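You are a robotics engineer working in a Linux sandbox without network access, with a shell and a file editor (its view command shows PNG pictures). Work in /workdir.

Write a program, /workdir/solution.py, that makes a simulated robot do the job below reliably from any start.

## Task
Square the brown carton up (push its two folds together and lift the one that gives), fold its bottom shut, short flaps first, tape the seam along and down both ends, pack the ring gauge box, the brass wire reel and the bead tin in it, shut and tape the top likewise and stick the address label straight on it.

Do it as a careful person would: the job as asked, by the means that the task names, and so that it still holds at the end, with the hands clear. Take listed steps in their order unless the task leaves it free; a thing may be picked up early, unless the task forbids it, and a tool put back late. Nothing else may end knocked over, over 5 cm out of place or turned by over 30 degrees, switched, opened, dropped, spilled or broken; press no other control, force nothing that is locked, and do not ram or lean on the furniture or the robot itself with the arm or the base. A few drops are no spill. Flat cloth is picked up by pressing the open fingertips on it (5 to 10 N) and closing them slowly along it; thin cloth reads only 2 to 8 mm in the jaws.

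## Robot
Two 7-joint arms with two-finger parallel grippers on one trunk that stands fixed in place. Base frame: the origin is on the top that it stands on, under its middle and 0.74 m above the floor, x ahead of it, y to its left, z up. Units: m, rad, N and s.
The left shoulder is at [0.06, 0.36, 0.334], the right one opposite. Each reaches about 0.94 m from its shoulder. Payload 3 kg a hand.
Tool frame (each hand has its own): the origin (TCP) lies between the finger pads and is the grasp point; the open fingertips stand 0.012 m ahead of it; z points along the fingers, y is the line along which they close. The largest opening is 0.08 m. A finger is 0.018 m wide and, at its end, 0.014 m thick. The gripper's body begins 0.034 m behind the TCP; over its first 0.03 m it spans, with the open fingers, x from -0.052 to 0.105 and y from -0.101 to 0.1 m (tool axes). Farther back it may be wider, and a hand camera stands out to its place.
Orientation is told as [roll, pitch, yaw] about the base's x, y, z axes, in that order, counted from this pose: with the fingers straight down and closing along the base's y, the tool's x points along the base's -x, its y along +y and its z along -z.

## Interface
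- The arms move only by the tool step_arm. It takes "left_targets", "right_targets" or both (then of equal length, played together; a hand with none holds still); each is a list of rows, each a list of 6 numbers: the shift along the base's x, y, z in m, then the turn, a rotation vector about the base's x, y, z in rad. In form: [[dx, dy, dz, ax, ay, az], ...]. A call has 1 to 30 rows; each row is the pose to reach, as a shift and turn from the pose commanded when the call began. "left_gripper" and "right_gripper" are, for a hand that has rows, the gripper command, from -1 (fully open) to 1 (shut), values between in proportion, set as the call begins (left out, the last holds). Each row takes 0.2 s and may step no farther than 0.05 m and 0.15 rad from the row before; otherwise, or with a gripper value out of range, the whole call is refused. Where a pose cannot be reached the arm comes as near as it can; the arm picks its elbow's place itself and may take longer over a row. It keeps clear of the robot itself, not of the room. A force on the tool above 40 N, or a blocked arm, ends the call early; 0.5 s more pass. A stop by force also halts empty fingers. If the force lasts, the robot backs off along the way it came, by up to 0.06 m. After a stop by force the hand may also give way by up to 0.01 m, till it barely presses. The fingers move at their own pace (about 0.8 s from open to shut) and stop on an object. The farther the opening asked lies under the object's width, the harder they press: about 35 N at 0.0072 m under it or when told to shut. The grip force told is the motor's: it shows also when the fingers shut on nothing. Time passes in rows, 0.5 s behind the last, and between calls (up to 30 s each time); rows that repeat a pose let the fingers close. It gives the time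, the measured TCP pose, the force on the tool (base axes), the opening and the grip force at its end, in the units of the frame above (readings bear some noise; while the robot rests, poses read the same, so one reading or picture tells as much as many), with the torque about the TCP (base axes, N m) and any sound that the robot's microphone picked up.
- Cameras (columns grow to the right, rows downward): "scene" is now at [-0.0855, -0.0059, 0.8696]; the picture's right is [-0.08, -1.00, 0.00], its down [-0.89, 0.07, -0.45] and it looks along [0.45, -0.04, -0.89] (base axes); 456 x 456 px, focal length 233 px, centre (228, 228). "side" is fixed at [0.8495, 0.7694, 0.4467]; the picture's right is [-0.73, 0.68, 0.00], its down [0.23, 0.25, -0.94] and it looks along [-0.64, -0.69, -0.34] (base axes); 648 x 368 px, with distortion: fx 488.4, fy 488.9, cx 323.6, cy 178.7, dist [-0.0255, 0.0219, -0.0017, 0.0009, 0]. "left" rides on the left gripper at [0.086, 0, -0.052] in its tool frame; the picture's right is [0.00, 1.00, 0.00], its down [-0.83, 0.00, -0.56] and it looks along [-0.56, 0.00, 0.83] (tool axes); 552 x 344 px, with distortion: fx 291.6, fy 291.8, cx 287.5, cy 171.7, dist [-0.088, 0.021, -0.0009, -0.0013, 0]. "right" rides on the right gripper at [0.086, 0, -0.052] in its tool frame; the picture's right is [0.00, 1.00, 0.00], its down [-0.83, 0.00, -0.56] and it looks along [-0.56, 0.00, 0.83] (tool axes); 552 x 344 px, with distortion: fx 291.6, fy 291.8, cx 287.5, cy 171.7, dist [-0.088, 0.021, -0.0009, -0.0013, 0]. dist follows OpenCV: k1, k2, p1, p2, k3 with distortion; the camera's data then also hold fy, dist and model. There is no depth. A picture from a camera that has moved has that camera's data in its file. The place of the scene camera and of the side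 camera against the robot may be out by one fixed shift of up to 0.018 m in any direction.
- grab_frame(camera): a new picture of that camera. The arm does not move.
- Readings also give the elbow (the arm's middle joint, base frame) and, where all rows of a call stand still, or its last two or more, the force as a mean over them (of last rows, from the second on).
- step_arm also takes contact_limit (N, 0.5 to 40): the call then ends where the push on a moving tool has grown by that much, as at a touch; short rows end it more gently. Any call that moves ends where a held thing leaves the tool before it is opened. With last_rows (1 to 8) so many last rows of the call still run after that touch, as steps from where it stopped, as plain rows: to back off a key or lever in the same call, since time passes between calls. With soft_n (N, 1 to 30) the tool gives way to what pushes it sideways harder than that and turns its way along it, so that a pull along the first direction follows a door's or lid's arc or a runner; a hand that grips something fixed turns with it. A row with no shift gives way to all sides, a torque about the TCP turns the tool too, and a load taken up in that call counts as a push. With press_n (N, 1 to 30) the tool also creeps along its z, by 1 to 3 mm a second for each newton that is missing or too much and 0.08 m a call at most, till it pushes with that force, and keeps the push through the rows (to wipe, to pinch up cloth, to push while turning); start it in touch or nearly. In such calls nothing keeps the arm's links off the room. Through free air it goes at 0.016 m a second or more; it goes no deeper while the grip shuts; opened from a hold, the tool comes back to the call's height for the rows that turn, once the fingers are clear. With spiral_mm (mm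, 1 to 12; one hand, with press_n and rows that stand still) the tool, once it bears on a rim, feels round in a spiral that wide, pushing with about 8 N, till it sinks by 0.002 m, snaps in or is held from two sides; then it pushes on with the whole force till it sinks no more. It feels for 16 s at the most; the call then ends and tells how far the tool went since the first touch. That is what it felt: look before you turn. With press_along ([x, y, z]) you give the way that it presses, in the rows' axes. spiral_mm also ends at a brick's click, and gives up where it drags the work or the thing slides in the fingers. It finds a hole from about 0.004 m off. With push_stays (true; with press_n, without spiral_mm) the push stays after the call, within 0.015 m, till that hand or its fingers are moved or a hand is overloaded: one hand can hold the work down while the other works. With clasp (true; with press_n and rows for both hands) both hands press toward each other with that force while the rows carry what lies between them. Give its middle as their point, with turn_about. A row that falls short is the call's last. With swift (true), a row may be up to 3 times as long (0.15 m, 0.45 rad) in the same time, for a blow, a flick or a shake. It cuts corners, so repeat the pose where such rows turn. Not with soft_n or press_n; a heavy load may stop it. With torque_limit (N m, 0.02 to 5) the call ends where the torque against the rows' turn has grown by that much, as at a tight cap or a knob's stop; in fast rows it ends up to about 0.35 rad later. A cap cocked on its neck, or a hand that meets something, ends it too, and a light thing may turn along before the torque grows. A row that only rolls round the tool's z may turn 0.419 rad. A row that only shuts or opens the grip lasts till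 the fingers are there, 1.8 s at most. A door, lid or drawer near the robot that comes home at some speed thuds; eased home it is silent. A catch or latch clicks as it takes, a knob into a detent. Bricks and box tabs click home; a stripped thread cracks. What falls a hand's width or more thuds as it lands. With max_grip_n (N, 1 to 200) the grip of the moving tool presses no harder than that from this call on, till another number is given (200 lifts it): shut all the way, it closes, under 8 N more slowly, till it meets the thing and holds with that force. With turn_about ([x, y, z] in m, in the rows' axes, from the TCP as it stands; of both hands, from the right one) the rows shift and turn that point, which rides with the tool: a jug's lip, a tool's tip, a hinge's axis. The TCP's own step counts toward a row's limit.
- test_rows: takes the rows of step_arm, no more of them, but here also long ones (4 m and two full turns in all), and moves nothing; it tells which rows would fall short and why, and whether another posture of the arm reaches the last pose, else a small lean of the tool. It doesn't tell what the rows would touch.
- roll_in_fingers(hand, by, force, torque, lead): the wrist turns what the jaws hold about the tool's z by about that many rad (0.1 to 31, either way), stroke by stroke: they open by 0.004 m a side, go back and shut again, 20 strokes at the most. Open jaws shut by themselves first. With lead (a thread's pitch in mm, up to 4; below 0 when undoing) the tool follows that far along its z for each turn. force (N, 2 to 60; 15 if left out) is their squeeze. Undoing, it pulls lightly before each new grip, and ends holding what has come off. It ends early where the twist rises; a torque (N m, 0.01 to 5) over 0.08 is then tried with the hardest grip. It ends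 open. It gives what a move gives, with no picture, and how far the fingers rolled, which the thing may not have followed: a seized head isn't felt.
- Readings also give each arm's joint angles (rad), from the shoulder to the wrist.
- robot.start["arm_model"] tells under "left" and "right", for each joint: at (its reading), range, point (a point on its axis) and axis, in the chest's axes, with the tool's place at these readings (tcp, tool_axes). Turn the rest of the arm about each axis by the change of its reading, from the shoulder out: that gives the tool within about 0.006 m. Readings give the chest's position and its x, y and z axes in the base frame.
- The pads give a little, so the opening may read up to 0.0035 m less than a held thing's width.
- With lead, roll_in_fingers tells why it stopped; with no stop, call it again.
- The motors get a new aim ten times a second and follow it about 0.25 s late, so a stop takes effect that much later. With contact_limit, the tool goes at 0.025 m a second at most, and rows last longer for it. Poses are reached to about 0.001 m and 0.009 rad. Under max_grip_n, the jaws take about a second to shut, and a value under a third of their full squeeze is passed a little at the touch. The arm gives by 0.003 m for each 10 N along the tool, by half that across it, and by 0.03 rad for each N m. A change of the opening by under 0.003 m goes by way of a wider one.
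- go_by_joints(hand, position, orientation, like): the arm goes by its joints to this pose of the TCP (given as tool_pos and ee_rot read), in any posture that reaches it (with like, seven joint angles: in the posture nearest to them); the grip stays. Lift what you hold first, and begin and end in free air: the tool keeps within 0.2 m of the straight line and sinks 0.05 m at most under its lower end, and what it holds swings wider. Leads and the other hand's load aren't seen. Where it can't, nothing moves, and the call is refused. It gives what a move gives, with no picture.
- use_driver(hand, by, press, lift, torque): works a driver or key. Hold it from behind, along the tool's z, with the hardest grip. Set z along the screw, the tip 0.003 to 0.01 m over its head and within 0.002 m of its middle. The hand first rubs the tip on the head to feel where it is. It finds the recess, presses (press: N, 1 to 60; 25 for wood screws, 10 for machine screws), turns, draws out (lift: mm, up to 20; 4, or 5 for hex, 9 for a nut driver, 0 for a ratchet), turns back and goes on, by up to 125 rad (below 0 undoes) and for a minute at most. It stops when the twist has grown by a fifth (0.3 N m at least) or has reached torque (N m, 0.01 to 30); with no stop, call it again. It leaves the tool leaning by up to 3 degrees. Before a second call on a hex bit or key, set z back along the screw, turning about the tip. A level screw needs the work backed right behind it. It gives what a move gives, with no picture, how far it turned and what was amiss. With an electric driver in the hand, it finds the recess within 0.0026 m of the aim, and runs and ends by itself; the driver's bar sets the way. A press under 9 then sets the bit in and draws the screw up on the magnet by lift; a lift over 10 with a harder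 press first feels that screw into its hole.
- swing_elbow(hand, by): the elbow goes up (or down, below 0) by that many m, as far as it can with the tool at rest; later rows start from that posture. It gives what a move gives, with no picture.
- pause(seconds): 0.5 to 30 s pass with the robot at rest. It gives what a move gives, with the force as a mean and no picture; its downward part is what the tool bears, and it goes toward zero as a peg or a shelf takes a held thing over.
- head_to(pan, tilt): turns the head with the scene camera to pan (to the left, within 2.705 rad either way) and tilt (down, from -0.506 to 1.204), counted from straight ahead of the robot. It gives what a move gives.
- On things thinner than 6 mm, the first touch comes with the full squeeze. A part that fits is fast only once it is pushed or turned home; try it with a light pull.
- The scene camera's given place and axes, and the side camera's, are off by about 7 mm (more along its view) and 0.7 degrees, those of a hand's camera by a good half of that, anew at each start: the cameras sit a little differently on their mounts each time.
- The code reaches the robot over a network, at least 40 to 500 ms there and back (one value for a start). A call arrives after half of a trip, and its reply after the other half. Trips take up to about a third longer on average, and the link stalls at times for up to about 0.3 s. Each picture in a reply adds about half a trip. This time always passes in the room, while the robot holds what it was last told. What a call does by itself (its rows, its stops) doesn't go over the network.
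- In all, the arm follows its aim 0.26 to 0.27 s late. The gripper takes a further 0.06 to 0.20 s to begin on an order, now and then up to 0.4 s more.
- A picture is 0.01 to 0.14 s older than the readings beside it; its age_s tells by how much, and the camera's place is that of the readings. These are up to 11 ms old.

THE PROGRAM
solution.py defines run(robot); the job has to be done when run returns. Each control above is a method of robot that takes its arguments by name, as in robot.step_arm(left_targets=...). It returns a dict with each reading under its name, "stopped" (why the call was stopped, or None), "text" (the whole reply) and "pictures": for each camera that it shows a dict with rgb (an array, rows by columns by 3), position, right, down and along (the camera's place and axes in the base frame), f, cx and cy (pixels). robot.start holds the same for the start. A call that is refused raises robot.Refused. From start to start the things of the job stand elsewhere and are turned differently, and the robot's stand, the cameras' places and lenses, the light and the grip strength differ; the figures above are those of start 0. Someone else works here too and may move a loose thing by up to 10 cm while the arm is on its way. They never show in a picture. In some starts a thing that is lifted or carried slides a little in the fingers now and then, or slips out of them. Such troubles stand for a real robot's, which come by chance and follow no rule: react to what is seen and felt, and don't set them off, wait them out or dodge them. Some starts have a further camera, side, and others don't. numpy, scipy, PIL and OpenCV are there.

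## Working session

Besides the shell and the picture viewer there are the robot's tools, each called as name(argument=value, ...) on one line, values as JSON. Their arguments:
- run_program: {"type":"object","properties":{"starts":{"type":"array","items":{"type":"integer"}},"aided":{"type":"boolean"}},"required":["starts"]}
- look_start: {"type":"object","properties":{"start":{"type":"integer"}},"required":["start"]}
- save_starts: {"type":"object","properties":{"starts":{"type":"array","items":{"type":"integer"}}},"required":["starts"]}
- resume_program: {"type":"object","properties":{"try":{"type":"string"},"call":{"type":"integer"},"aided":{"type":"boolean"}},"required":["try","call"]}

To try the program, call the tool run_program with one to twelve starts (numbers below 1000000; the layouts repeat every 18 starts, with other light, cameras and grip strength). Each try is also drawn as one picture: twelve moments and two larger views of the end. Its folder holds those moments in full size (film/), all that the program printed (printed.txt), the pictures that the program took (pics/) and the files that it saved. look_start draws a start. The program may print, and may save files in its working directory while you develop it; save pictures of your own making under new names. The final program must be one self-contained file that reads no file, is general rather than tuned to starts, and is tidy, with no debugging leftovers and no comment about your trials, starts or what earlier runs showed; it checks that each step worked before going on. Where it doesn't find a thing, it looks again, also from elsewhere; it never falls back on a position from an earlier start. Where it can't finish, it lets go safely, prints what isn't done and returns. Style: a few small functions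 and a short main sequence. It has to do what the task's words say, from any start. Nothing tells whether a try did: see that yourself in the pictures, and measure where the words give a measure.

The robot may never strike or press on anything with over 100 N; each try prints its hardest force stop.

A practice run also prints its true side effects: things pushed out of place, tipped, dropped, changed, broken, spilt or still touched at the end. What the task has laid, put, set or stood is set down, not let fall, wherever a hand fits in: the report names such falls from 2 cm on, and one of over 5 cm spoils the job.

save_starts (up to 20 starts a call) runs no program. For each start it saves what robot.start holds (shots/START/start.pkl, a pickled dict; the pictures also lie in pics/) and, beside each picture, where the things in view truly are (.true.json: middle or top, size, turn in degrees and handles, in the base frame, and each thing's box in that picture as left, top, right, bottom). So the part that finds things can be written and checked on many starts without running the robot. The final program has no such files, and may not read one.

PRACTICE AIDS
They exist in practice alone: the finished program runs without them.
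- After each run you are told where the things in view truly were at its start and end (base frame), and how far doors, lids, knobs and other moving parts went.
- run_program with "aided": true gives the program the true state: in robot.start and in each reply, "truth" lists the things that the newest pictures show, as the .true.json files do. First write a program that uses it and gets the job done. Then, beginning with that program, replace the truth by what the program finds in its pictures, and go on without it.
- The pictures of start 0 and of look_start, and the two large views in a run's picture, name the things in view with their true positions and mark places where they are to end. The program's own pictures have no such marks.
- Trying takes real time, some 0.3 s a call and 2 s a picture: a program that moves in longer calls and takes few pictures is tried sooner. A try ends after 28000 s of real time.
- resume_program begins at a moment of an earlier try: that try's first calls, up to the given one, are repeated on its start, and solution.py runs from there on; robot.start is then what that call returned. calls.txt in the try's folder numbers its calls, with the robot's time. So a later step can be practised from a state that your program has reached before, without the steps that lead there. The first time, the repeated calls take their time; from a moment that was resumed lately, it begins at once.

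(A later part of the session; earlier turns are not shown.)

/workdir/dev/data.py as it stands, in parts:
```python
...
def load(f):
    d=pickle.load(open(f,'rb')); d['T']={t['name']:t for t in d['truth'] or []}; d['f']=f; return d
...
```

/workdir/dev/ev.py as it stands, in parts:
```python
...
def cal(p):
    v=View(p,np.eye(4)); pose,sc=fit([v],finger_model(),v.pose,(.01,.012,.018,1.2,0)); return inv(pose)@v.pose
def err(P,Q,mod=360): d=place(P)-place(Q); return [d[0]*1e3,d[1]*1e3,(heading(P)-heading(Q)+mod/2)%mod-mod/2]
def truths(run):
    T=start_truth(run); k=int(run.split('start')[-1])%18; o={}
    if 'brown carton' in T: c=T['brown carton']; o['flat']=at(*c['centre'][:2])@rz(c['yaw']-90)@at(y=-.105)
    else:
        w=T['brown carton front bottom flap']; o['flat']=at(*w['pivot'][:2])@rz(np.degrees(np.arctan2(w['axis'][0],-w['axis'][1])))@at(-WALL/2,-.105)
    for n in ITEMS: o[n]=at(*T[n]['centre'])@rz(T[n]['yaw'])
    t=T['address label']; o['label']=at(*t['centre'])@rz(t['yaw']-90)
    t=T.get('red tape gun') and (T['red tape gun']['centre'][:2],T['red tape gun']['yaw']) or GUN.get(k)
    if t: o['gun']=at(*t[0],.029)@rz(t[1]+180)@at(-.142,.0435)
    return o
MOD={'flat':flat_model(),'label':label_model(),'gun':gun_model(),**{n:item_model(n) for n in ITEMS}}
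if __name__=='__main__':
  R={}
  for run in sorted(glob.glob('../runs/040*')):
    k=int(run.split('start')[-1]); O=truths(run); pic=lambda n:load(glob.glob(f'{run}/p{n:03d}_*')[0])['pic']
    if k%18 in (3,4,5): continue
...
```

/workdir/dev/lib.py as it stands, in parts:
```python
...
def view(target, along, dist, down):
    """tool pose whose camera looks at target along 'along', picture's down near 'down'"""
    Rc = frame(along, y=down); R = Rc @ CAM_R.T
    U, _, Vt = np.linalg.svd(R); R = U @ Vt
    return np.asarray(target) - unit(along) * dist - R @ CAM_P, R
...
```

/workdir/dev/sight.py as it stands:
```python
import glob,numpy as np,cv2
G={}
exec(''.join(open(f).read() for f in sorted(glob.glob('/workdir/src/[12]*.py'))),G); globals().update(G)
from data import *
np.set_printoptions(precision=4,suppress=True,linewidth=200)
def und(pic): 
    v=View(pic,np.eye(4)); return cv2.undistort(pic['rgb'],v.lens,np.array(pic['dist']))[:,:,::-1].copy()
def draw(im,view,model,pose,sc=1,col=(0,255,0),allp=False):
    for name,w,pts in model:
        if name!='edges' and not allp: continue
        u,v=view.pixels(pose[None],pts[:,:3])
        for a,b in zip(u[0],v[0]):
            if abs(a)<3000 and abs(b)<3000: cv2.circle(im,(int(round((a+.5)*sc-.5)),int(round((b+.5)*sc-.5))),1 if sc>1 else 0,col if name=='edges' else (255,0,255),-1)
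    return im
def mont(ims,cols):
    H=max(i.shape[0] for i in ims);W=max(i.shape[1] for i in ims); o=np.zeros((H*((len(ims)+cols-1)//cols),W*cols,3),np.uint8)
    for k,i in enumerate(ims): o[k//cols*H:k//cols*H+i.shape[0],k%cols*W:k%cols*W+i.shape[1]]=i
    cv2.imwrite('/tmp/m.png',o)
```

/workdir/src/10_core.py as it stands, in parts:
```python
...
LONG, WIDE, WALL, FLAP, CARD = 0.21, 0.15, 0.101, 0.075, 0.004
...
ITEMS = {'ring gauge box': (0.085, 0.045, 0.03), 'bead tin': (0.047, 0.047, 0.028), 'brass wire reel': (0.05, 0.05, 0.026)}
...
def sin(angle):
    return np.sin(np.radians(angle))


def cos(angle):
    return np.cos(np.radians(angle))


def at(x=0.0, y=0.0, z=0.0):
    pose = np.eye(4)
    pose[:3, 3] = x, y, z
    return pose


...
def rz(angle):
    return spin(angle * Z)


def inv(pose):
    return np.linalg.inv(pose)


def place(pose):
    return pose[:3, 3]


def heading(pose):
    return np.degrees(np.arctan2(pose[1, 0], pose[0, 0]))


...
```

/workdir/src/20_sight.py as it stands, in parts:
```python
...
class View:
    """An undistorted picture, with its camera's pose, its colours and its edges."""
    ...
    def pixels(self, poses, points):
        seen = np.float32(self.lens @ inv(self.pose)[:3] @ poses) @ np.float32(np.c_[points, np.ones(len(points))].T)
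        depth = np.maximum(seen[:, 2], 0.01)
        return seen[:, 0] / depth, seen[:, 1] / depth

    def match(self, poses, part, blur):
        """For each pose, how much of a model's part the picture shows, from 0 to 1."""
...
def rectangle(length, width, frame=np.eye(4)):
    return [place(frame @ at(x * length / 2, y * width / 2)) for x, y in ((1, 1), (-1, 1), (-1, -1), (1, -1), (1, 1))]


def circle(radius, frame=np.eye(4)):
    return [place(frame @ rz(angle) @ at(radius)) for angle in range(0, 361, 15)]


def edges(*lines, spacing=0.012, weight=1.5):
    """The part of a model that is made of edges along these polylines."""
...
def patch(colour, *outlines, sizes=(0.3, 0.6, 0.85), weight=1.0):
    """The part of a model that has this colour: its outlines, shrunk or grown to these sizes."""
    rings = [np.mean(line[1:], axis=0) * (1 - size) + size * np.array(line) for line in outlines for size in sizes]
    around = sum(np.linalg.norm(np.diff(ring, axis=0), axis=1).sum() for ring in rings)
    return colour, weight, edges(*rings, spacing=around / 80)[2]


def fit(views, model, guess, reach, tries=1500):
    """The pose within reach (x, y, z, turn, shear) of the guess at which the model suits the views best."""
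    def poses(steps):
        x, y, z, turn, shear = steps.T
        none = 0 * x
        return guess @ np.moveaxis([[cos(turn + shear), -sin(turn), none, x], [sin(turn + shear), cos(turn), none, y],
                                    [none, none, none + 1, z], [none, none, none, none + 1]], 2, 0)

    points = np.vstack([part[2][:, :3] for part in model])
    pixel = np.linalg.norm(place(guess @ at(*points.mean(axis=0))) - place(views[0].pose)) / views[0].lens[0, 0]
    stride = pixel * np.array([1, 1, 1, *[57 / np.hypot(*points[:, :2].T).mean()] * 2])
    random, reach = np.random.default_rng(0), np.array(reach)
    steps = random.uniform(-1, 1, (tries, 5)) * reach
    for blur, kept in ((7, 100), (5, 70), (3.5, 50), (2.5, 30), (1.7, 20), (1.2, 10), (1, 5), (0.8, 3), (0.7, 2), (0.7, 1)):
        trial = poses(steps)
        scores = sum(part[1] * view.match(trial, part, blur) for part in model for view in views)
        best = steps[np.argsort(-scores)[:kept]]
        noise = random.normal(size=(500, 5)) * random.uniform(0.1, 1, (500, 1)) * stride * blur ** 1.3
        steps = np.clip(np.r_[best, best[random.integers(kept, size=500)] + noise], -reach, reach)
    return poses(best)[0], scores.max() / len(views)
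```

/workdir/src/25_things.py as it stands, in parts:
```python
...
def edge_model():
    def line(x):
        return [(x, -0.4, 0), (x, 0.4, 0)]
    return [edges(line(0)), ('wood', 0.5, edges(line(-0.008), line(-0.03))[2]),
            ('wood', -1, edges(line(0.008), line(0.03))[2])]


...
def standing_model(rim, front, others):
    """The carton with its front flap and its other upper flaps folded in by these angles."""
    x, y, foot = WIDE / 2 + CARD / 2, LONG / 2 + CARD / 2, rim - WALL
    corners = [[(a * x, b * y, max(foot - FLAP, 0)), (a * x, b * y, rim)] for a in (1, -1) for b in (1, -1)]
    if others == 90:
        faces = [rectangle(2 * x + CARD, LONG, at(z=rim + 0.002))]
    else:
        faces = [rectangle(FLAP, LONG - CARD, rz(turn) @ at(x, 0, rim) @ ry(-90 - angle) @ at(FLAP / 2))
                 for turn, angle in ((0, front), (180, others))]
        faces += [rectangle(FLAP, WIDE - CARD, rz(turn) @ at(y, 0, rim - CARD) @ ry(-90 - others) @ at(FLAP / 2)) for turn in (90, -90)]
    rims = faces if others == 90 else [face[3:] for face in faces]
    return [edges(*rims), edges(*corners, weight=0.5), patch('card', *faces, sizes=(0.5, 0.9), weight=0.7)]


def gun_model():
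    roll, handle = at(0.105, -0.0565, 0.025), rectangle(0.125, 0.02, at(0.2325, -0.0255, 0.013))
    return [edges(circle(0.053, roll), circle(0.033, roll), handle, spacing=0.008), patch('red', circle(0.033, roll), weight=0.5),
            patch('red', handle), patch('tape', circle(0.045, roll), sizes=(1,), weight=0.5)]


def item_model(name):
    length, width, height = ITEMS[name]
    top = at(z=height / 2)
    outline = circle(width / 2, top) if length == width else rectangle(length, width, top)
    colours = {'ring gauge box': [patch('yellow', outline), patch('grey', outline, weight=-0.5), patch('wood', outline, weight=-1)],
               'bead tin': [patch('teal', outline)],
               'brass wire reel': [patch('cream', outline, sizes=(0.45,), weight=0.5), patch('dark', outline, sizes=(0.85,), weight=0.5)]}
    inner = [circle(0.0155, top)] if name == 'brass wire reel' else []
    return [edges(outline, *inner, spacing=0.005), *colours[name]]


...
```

View /tmp/m.png

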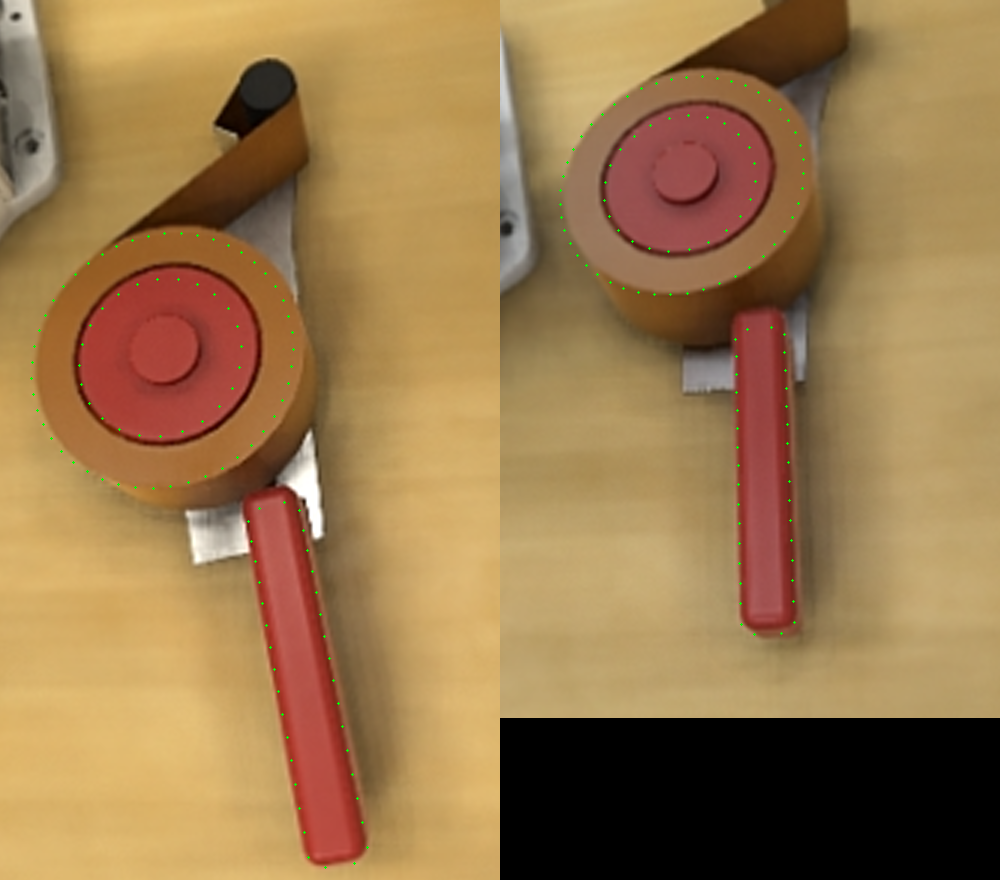

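```bash
cd /workdir/dev; python - <<'E'
from ev import *
from scipy.optimize import minimize
VS=[]
for run in sorted(glob.glob('../runs/040*')):
    k=int(run.split('start')[-1]); O=truths(run); pic=lambda n:load(glob.glob(f'{run}/p{n:03d}_*')[0])['pic']
    if k%18==5 or 'gun' not in O: continue
    if k%18 in (3,4): c=cal(pic(3)); VS+=[(View(pic(i),c),O['gun']) for i in (3,7)]
    else: c=cal(pic(2)); VS+=[(View(pic(i),c),O['gun']) for i in (2,6)]
def sc(part,b): return -np.mean([v.match(P[None],part,b) for v,P in VS])
f=lambda p,b: sc(edges(circle(p[3],at(*p[:3])),circle(p[4],at(*p[:3])),spacing=1),b)
x=np.array([.103,-.054,.025,.053,.038])
for b in (2,1): x=minimize(f,x,args=(b,),method='Nelder-Mead',options=dict(initial_simplex=np.r_[[x],x+.002*np.eye(5)],xatol=1e-4,fatol=1e-4)).x
print(x,f(x,1))
f=lambda p,b: sc(edges(rectangle(p[3],p[4],at(*p[:3])),spacing=.004),b)
x=np.array([.23,-.0255,.013,.13,.022])
for b in (2,1): x=minimize(f,x,args=(b,),method='Nelder-Mead',options=dict(initial_simplex=np.r_[[x],x+.002*np.eye(5)],xatol=1e-4,fatol=1e-4)).x
print(x,f(x,1))
f=lambda p,b: sc(edges(circle(p[3],at(*p[:3])),spacing=1),b)
x=np.array([0,0,.027,.011])
for b in (2,1): x=minimize(f,x,args=(b,),method='Nelder-Mead',options=dict(initial_simplex=np.r_[[x],x+.002*np.eye(4)],xatol=1e-4,fatol=1e-4)).x
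print(x,f(x,1))
E
cat > ev2.py <<'E'
from ev import *
def true_box(T):
    th=[T[f'brown carton {w} wall']['now'] for w in ('left','right') if f'brown carton {w} wall' in T][0]; i=T['brown carton inside']
    return at(*i['top'][:2])@rz(i['yaw']%180-90)@at(y=.075*cos(th)),th
def getT(run,n):
    T={}
    for i in range(n,n+4):
        for f in glob.glob(f'{run}/p{i:03d}_*'): T.update(load(f)['T'])
    return T
if __name__=='__main__':
  ims=[]
  for run,n,a in (('033',36,(.177,0,0)),('033',98,(.177,90,90)),('039',140,(.105,-77,0)),('039',264,(.105,90,90))):
    run=f'../runs/{run}_start7'; ps=[load(glob.glob(f'{run}/p{i:03d}_*')[0])['pic'] for i in (n,n+1)]
    vs=[View(p,cal(p)) for p in ps]; P0,th=true_box(getT(run,n)); M=standing_model(*a); t=time.time()
    P,sc=fit(vs,M,P0@at(.05,-.06)@rz(15),(.12,.12,0,35,8),4000); sh=np.degrees(np.arcsin(P[:3,0]@P[:3,1])); Q=P.copy(); Q[:3,0]=np.cross(P[:3,1],Z)
    print(np.round(err(Q,P0),1),sh,90-th,sc,[round(float(np.mean([v.match(P[None],m,.7) for v in vs])),2) for m in M],time.time()-t)
    ims+=[draw(cv2.resize(und(p),None,fx=2,fy=2,interpolation=cv2.INTER_CUBIC),v,M,P,2)[20:680,220:900] for p,v in zip(ps,vs)]
  mont(ims[:6],3)
E
python ev2.py
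```

```text
[ 0.1052 -0.0534  0.027   0.0541  0.0371] -0.77039033
[ 0.2292 -0.0263  0.0139  0.129   0.0208] -0.7230754
[0.0004 0.0067 0.0281 0.012 ] -0.58706367
[-0.1 -0.3 -1.3] -3.586190950943244 4.200000000000003 1.5811961 [0.4, 0.62, 0.95] 0.10706663131713867
[-1.  -2.2  0.1] -3.8289645664133327 2.5999999999999943 1.4126964 [0.45, 0.51, 0.69] 0.09828639030456543
[-0.2 -0.7  0.3] 1.6818793351164325 2.5999999999999943 1.5577079 [0.57, 0.36, 0.75] 0.09338855743408203
[ 1.   0.9 -0.4] 3.607137861096703 2.5 1.4834207 [0.44, 0.5, 0.81] 0.09635019302368164
```

View /tmp/m.png

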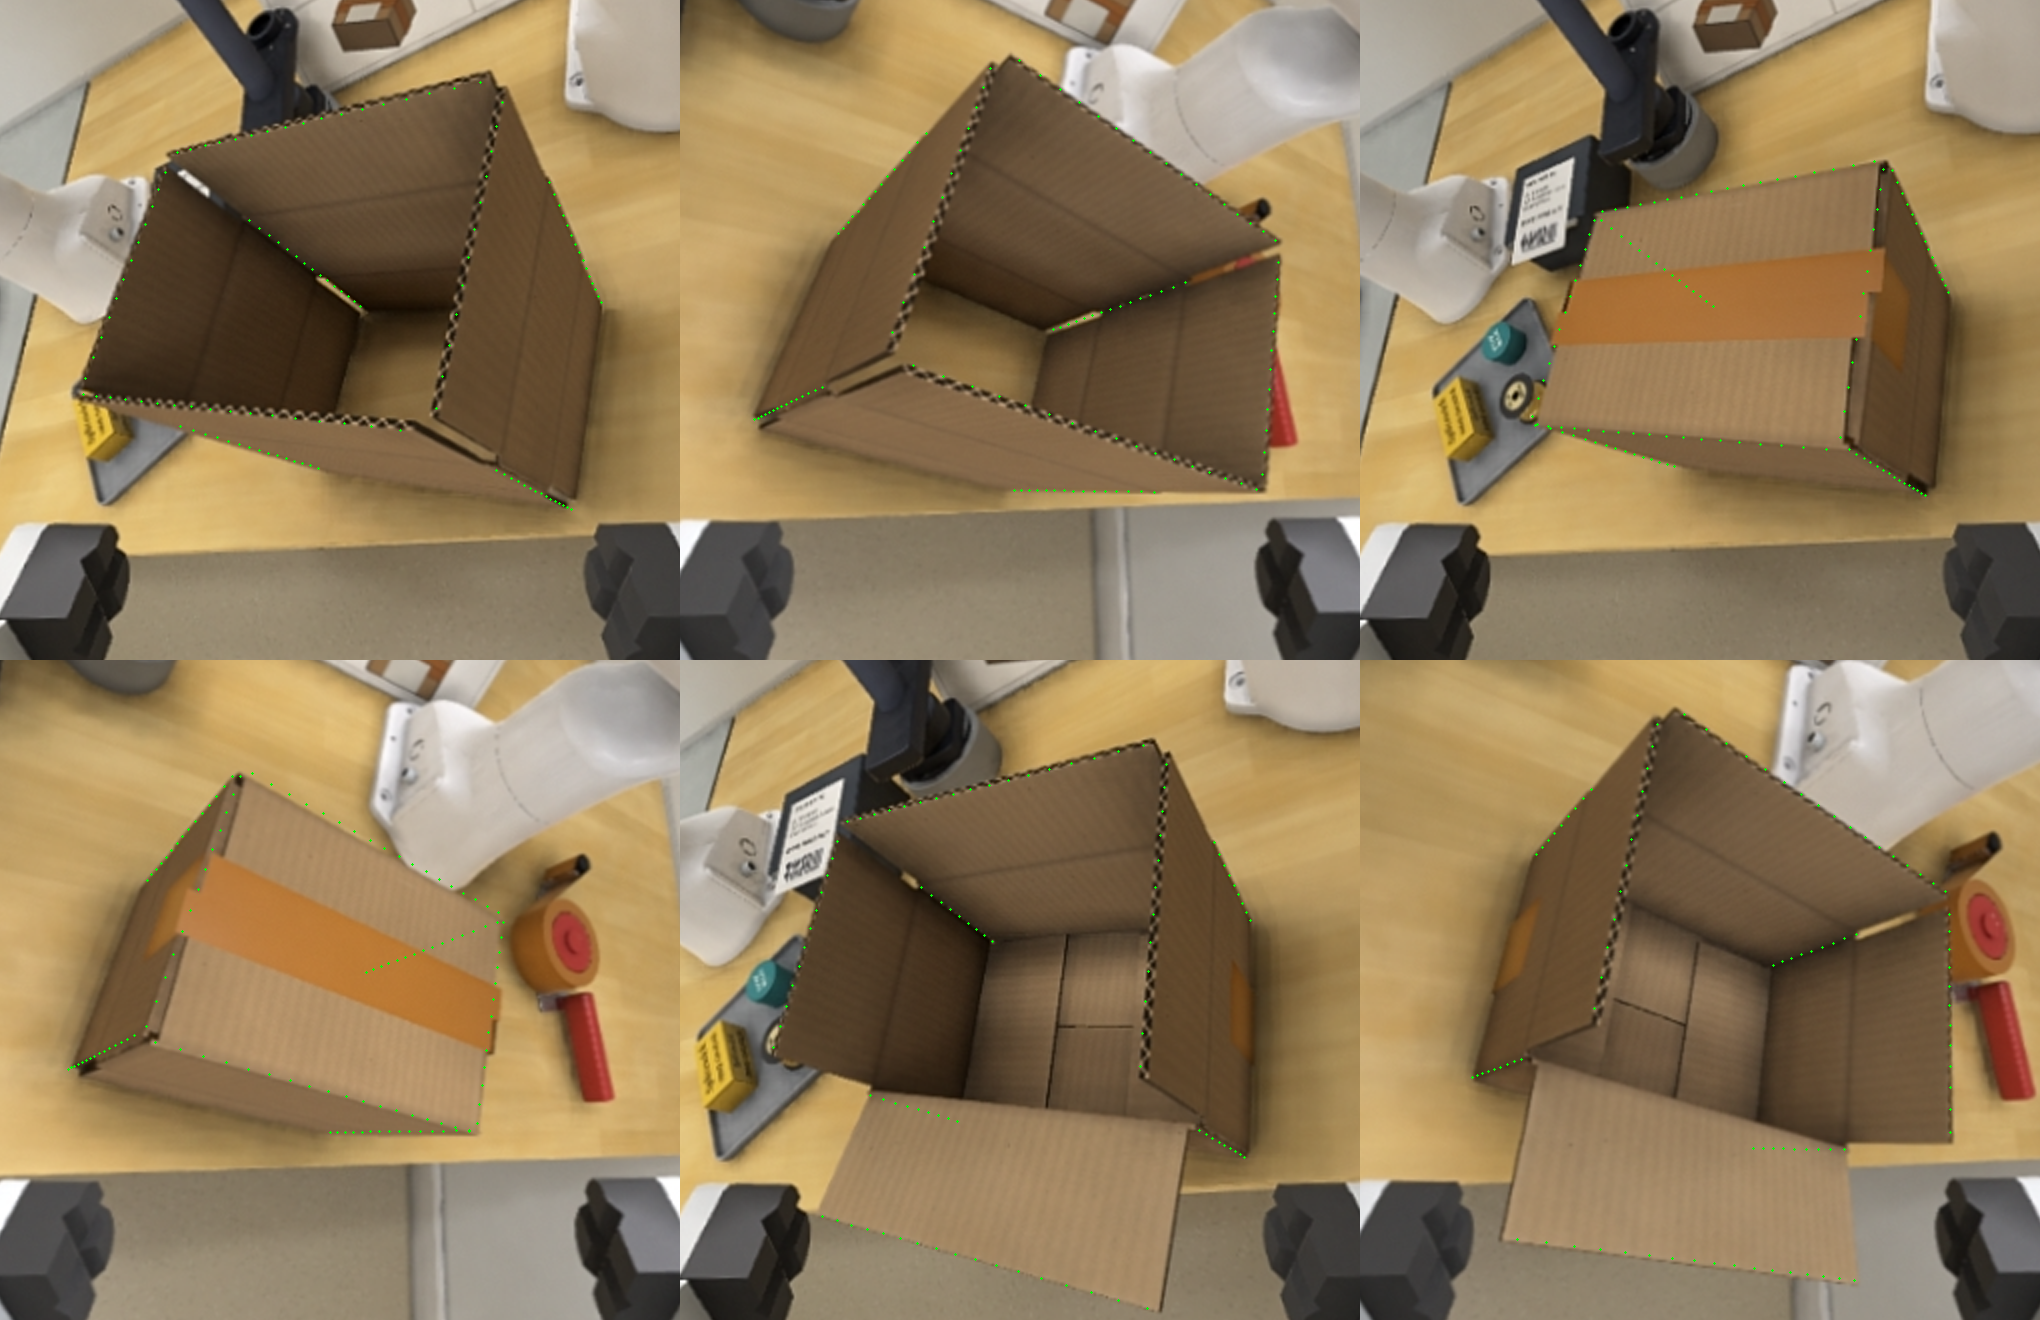

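```bash
cd /workdir; python - <<'E'
s=open('src/20_sight.py').read()
s=s.replace("""        return guess @ np.moveaxis([[cos(turn + shear), -sin(turn), none, x], [sin(turn + shear), cos(turn), none, y],
                                    [none, none, none + 1, z], [none, none, none, none + 1]], 2, 0)
""","""        moves = [[cos(turn + shear), -sin(turn), none, x], [sin(turn + shear), cos(turn), none, y],
                 [none, none, none + 1, z], [none, none, none, none + 1]]
        return guess @ middle @ np.moveaxis(moves, 2, 0) @ inv(middle)
""")
s=s.replace("""    pixel = np.linalg.norm(place(guess @ at(*points.mean(axis=0))) - place(views[0].pose)) / views[0].lens[0, 0]
    stride = pixel * np.array([1, 1, 1, *[57 / np.hypot(*points[:, :2].T).mean()] * 2])
""","""    middle = at(*points.mean(axis=0))
    pixel = np.linalg.norm(place(guess @ middle) - place(views[0].pose)) / views[0].lens[0, 0]
    stride = pixel * np.array([1, 1, 1, *[57 / np.hypot(*points.std(axis=0)[:2])] * 2])
""")
s=s.replace("((7, 100), (5, 70), (3.5, 50)","((9, 200), (7, 100), (5, 70), (3.5, 50)")
open('src/20_sight.py','w').write(s)
s=open('src/25_things.py').read()
s=s.replace("at(0.105, -0.0565, 0.025), rectangle(0.125, 0.02, at(0.2325, -0.0255, 0.013))","at(0.105, -0.0534, 0.027), rectangle(0.129, 0.021, at(0.229, -0.026, 0.014))").replace("circle(0.053, roll), circle(0.033, roll)","circle(0.054, roll), circle(0.037, roll)").replace("patch('red', circle(0.033, roll)","patch('red', circle(0.037, roll)")
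s=s.replace("rectangle(2 * x + CARD, LONG, at(z=rim + 0.002))","rectangle(WIDE + 0.002, LONG, at(z=rim + 0.001))")
open('src/25_things.py','w').write(s)
E
cd dev; cat > ev3.py <<'E'
from ev import *
ZS={'flat':0,'gun':.029,'label':.0755,**{n:.004+ITEMS[n][2]/2 for n in ITEMS}}
for run in sorted(glob.glob('../runs/040*')):
    k=int(run.split('start')[-1]); O=truths(run); pic=lambda n:load(glob.glob(f'{run}/p{n:03d}_*')[0])['pic']
    vs=[View(pic(i),cal(pic(i))) for i in (2,3)]; out=f'{k}'; t=time.time()
    for n,M in MOD.items():
        c=np.vstack([p[2][:,:3] for p in M]).mean(0)
        rs=[fit([v],M,at(.2-c[0],.3*s-c[1],ZS[n]),(.25,.38,0,180,0),20000) for v,s in zip(vs,(1,-1))]; rs.sort(key=lambda r:-r[1]); P,sc=rs[0]
        e=err(P,O[n],{'ring gauge box':180,'bead tin':1,'brass wire reel':1}.get(n,360)) if n in O else [0,0,0]
        out+=f" |{n[-5:]} {'OK ' if np.abs(e).max()<6 else np.round(e)} {sc:.1f}/{rs[1][1]:.1f}"
    P,sc=fit(vs,edge_model(),at(.38),(.2,0,0,50,0)); out+=f' edge {P[0,3]:.3f} {heading(P):.1f} {sc:.2f}'
    print(out,round(time.time()-t,1))
E
python ev3.py
```

```text
18 |flat OK  2.1/1.0 |label OK  3.4/1.2 |gun OK  3.2/0.5 |e box OK  2.5/0.7 |d tin OK  1.6/0.6 | reel OK  2.1/0.9 edge 0.422 0.2 0.95 1.8
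19 |flat OK  2.1/1.1 |label OK  3.4/1.2 |gun OK  3.1/0.4 |e box OK  1.5/0.6 |d tin OK  2.4/0.6 | reel [ 146. -278.   -0.] 0.8/0.8 edge 0.424 -0.0 0.94 1.6
21 |flat OK  1.7/0.9 |label OK  3.6/2.3 |gun OK  3.2/0.5 |e box OK  1.7/0.9 |d tin OK  1.6/0.6 | reel [ -94. -213.   -0.] 0.8/0.7 edge 0.419 -0.1 0.41 1.5
22 |flat OK  1.5/1.0 |label OK  3.6/3.5 |gun OK  3.2/0.5 |e box OK  1.3/1.3 |d tin OK  2.3/0.8 | reel [ -36. -113.   -0.] 0.8/0.7 edge 0.384 7.8 0.40 1.5
23 |flat [-158. -724. -106.] 1.1/0.9 |label OK  3.4/1.9 |gun OK  0.5/0.4 |e box OK  2.4/1.6 |d tin OK  1.8/0.8 | reel OK  2.2/2.2 edge 0.531 44.7 0.32 1.6
24 |flat OK  2.0/0.7 |label OK  3.2/1.2 |gun OK  3.2/0.4 |e box OK  1.3/0.5 |d tin OK  2.3/0.6 | reel OK  2.0/0.8 edge 0.422 -0.0 0.91 1.6
27 |flat OK  2.0/0.7 |label OK  3.3/1.3 |gun OK  3.2/0.4 |e box [-222.  -40.   24.] 1.1/0.7 |d tin OK  2.3/1.4 | reel [ 97. 223.  -0.] 0.8/0.8 edge 0.423 -0.1 0.79 1.6
29 |flat OK  2.2/1.1 |label OK  3.3/1.4 |gun OK  3.2/0.5 |e box OK  1.9/0.5 |d tin OK  2.3/1.1 | reel OK  2.1/0.8 edge 0.372 -0.1 1.21 1.6
30 |flat OK  2.1/1.1 |label OK  3.4/1.2 |gun OK  3.1/0.4 |e box OK  1.6/0.9 |d tin OK  1.6/0.6 | reel [220. 325.  -0.] 0.9/0.8 edge 0.373 -0.1 1.05 1.5
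31 |flat OK  1.8/1.0 |label [  -6.    2. -179.] 3.2/1.4 |gun OK  3.2/0.4 |e box [ 4. 17. -0.] 1.6/1.6 |d tin OK  2.2/0.6 | reel [292. 581.   0.] 0.8/0.8 edge 0.323 0.0 1.33 1.5
34 |flat OK  2.0/1.1 |label OK  3.3/1.4 |gun OK  3.2/0.4 |e box [-352.    9.   17.] 1.1/0.9 |d tin OK  2.3/0.8 | reel OK  2.0/0.8 edge 0.373 0.1 1.10 1.5
```

```bash
cd /workdir/dev; python - <<'E'
from ev import *
ims=[]
for k,i in ((18,10),(31,3),(21,2),(23,3)):
    run=f'../runs/040_start{k}'; O=truths(run); pic=lambda n:load(glob.glob(f'{run}/p{n:03d}_*')[0])['pic']
    v=View(pic(i),cal(pic(i))); xs,ys=np.meshgrid(np.arange(-.12,.09,.0005),np.arange(-.09,.09,.0005),indexing='ij')
    u,w=v.pixels(O['label'][None],np.c_[xs.ravel(),ys.ravel(),0*xs.ravel()]); im=cv2.remap(und(pic(i)),u.reshape(xs.shape),w.reshape(xs.shape),cv2.INTER_CUBIC)
    im=(255*(im/255.)**.6).astype(np.uint8)
    for x in range(-100,90,20): cv2.line(im,(0,(x+120)*2),(10,(x+120)*2),(0,255,0)); cv2.putText(im,str(x),(12,(x+120)*2+4),0,.35,(0,255,0))
    for y in range(-80,90,20): cv2.line(im,((y+90)*2,0),((y+90)*2,10),(0,255,0)); cv2.putText(im,str(y),((y+90)*2-8,22),0,.35,(0,255,0))
    ims.append(im)
mont(ims,4)
E
```

```text
(no output)
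```

View /tmp/m.png

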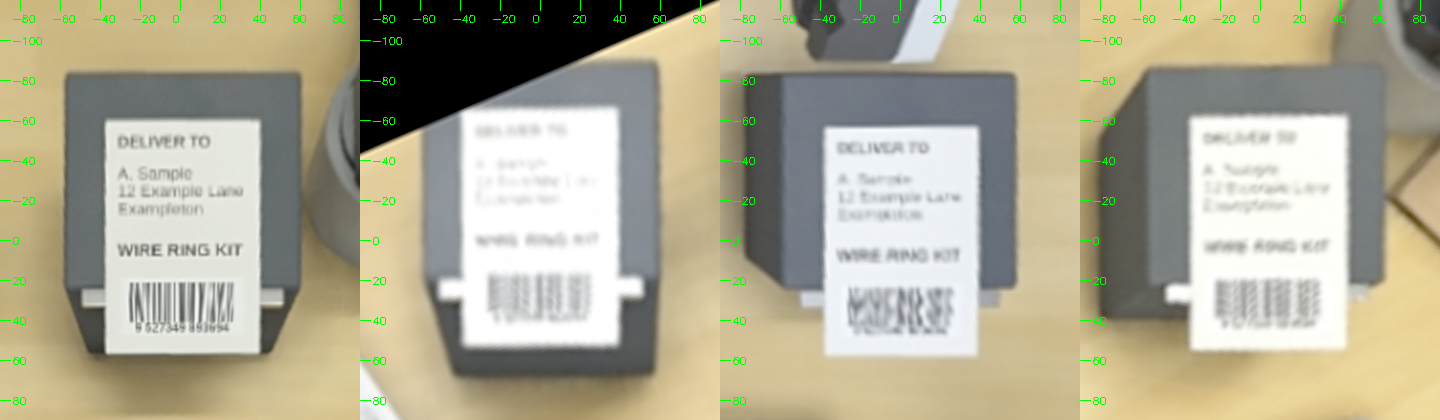

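```bash
cd /workdir; python - <<'E'
s=open('src/20_sight.py').read()
a=s.index("    points = np.vstack([part[2]"); 
s=s[:a]+'''    points = np.vstack([part[2][:, :3] for part in model])
    middle, radius = at(*points.mean(axis=0)), np.hypot(*points.std(axis=0)[:2])
    pixel = np.linalg.norm(place(guess @ middle) - place(views[0].pose)) / views[0].lens[0, 0]
    stride = pixel * np.array([1, 1, 1, 57 / radius, 57 / radius])
    random, reach = np.random.default_rng(0), np.array(reach)
    steps = random.uniform(-1, 1, (tries, 5)) * reach
    for blur, kept in zip(np.geomspace(min(9, radius / pixel / 4), 0.7, 11), (200, 150, 100, 70, 50, 30, 20, 10, 5, 3, 1)):
        trial = poses(steps)
        scores = sum(part[1] * view.match(trial, part, round(blur, 1)) for part in model for view in views)
        best = steps[np.argsort(-scores)[:kept]]
        noise = random.normal(size=(800, 5)) * random.uniform(0.1, 1, (800, 1)) * stride * blur ** 1.3
        steps = np.clip(np.r_[best, best[random.integers(kept, size=800)] + noise], -reach, reach)
    return poses(best)[0], scores.max() / len(views) / sum(max(part[1], 0) for part in model)


'''
s=s.replace('''tries=1500):
    """The pose within reach (x, y, z, turn, shear) of the guess at which the model suits the views best."""''','''tries=20000):
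    """The pose within reach (x, y, z, turn, shear) of the guess that suits the views best, and how well (up to 1)."""''')
open('src/20_sight.py','w').write(s)
s=open('src/25_things.py').read()
a=s.index("def item_model")
s=s[:a]+'''def tray_model():
    outline = rectangle(0.18, 0.18)
    return [edges(outline), patch('grey', outline, sizes=(0.75, 0.85)), patch('wood', outline, sizes=(1.2,), weight=0.3)]


def item_model(name):
    length, width, height = ITEMS[name]
    top = at(z=height / 2)
    if name == 'ring gauge box':
        outline = rectangle(length, width, top)
        return [edges(outline, spacing=0.005), patch('yellow', outline, weight=0.5), patch('grey', outline, weight=-0.7),
                patch('card', outline, weight=-0.5), patch('wood', outline, sizes=(1.25,), weight=-0.3)]
    outline = circle(width / 2, top)
    if name == 'bead tin':
        return [edges(outline), patch('teal', outline)]
    return [edges(outline, circle(0.0155, top)), patch('cream', outline, sizes=(0.45,), weight=0.5),
            patch('dark', outline, sizes=(0.85,), weight=0.5)]


def label_model(in_feeder):
    outline = rectangle(0.114, 0.076, at(z=0.002))
    feeder = rectangle(0.108, 0.118, at(-0.03))[:4]
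    label = [edges(outline, spacing=0.006), patch('white', outline, sizes=(0.5, 0.93))]
    return label + [edges(feeder, weight=1), patch('dark', feeder, sizes=(0.85,), weight=0.5)] * in_feeder


'''
open('src/25_things.py','w').write(s)
E
cd dev; sed -i "s/'label':label_model()/'label':label_model(True),'tray':tray_model()/; s/    t=T\['address label'\]/    t=T['picking tray']; o['tray']=at(*t['centre'][:2],.012)@rz(t['yaw'])\n    t=T['address label']/; s/v.pose,(.01,.012,.018,1.2,0))/v.pose,(.01,.012,.018,1.2,0),2000)/" ev.py
cat > ev3.py <<'E'
from ev import *
ZS={'flat':0,'gun':.029,'label':.075,'tray':.012,**{n:.004+ITEMS[n][2]/2 for n in ITEMS}}
for run in sorted(glob.glob('../runs/040*')):
    k=int(run.split('start')[-1]); O=truths(run); pic=lambda n:load(glob.glob(f'{run}/p{n:03d}_*')[0])['pic']
    vs=[View(pic(i),cal(pic(i))) for i in (2,3)]; out=f'{k}'; t=time.time()
    for n,M in MOD.items():
        c=np.vstack([p[2][:,:3] for p in M]).mean(0)
        if n in ITEMS:
            i={3:6,4:6,5:10}.get(k%18,7); v=View(pic(i),cal(pic(i))); tr=O['tray']
            rs=[fit([v],M,at(tr[0,3]+dx,tr[1,3]+dy,ZS[n]),(r,r,0,90*(n[0]=='r'),0)) for dx,dy,r in ((0,0,.18),(0,-.28 if k%18!=5 else -.25,.13))]
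        else: rs=[fit([v],M,at(.2-c[0],.3*s-c[1],ZS[n]),(.25,.38,0,180,0)) for v,s in zip(vs,(1,-1))]; rs.sort(key=lambda r:-r[1])
        P,sc=rs[0]
        e=err(P,O[n],{'ring gauge box':180,'bead tin':1,'brass wire reel':1,'tray':90}.get(n,360)) if n in O else [0,0,0]
        out+=f" |{n[-4:]} {'' if np.abs(e).max()<4 else np.round(e)} {sc:.2f}/{rs[1][1]:.2f}"
    print(out,round(time.time()-t,1))
E
python ev3.py; python ev.py | head -9
```

```text
18 |flat  0.61/0.29 |abel  0.94/0.28 |tray  0.76/0.37 |gun  0.91/0.14 | box  1.04/0.31 | tin  0.89/0.20 |reel  0.80/0.33 2.4
19 |flat  0.61/0.30 |abel  0.94/0.27 |tray  0.81/0.33 |gun  0.90/0.12 | box  0.92/0.30 | tin  0.95/0.17 |reel  0.89/0.33 2.2
21 |flat [-4. -2.  0.] 0.47/0.26 |abel  1.00/0.60 |tray  0.74/0.26 |gun  0.90/0.12 | box  0.77/0.31 | tin  0.89/0.21 |reel  0.87/0.33 2.3
22 |flat  0.43/0.28 |abel  0.97/0.89 |tray [4. 2. 0.] 0.80/0.31 |gun  0.91/0.13 | box  0.87/0.29 | tin  0.94/0.16 |reel  0.71/0.35 2.4
23 |flat [-159. -724. -106.] 0.31/0.26 |abel  0.92/0.62 |tray  0.59/0.56 |gun  0.15/0.12 | box  0.88/0.17 | tin  0.96/0.22 |reel  0.84/0.29 2.3
24 |flat  0.58/0.20 |abel  0.89/0.24 |tray  0.81/0.40 |gun  0.91/0.11 | box  0.79/0.24 | tin  0.91/0.15 |reel  0.85/0.27 2.3
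27 |flat  0.58/0.20 |abel  0.93/0.21 |tray  0.77/0.36 |gun  0.91/0.12 | box  0.74/0.25 | tin  0.92/0.16 |reel  0.71/0.29 2.3
29 |flat  0.62/0.31 |abel  0.90/0.34 |tray  0.81/0.36 |gun [-1.  4. -1.] 0.90/0.11 | box  0.95/0.28 | tin  0.93/0.16 |reel  0.88/0.31 2.3
30 |flat  0.60/0.31 |abel  0.99/0.24 |tray  0.82/0.38 |gun  0.88/0.12 | box  0.90/0.27 | tin  0.80/0.16 |reel  0.88/0.28 2.5
31 |flat  0.51/0.28 |abel [-4.  2.  0.] 0.82/0.28 |tray [-2.  4.  0.] 0.80/0.39 |gun  0.90/0.12 | box  0.85/0.28 | tin  0.93/0.16 |reel  0.83/0.29 2.8
34 |flat  0.59/0.33 |abel  0.90/0.31 |tray  0.75/0.38 |gun  0.90/0.10 | box  0.79/0.25 | tin  0.92/0.20 |reel  0.85/0.29 2.6
('flat', 9) 8 mean [0.1 1.1 0.1 0.3 1.2 0.1 0.6] sd [2.5 1.7 0.5 1.  1.3 0.5 0. ] min 0.51
('flat', 2) 8 mean [-0.7  0.7 -0.1 -0.7  0.8 -0.3  0.6] sd [2.6 1.8 0.5 1.3 1.3 0.5 0. ] min 0.51
('gun', 6) 8 mean [ 0.3 -0.  -0.1  0.4  0.6 -0.2  0.8] sd [2.7 2.1 0.3 0.7 0.7 0.2 0. ] min 0.72
('gun', 2) 8 mean [-0.8 -1.8 -0.3 -0.3 -0.2 -0.4  0.9] sd [3.  4.4 0.4 0.9 1.9 0.3 0. ] min 0.88
('label', 10) 8 mean [-2.  -0.5  0.1 -0.7 -0.4  0.1  1. ] sd [3.4 1.7 0.4 0.6 1.  0.3 0. ] min 0.95
('label', 3) 8 mean [-3.4  0.2  0.1 -2.2  0.   0.1  0.9] sd [2.9 2.1 0.4 1.1 1.6 0.1 0. ] min 0.82
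('ring gauge box', 7) 8 mean [-2.4 -0.4  0.1 -1.4 -0.4  0.   0.9] sd [3.4 2.4 0.4 1.  1.3 0.3 0.1] min 0.74
('bead tin', 7) 8 mean [-1.7 -0.4  0.  -1.2 -0.2  0.   0.9] sd [3.5 2.4 0.  0.6 1.1 0.  0. ] min 0.8
('brass wire reel', 7) 8 mean [-2.7 -0.5  0.  -1.8 -0.1  0.   0.8] sd [3.2 2.4 0.  1.  1.4 0.  0.1] min 0.71
```

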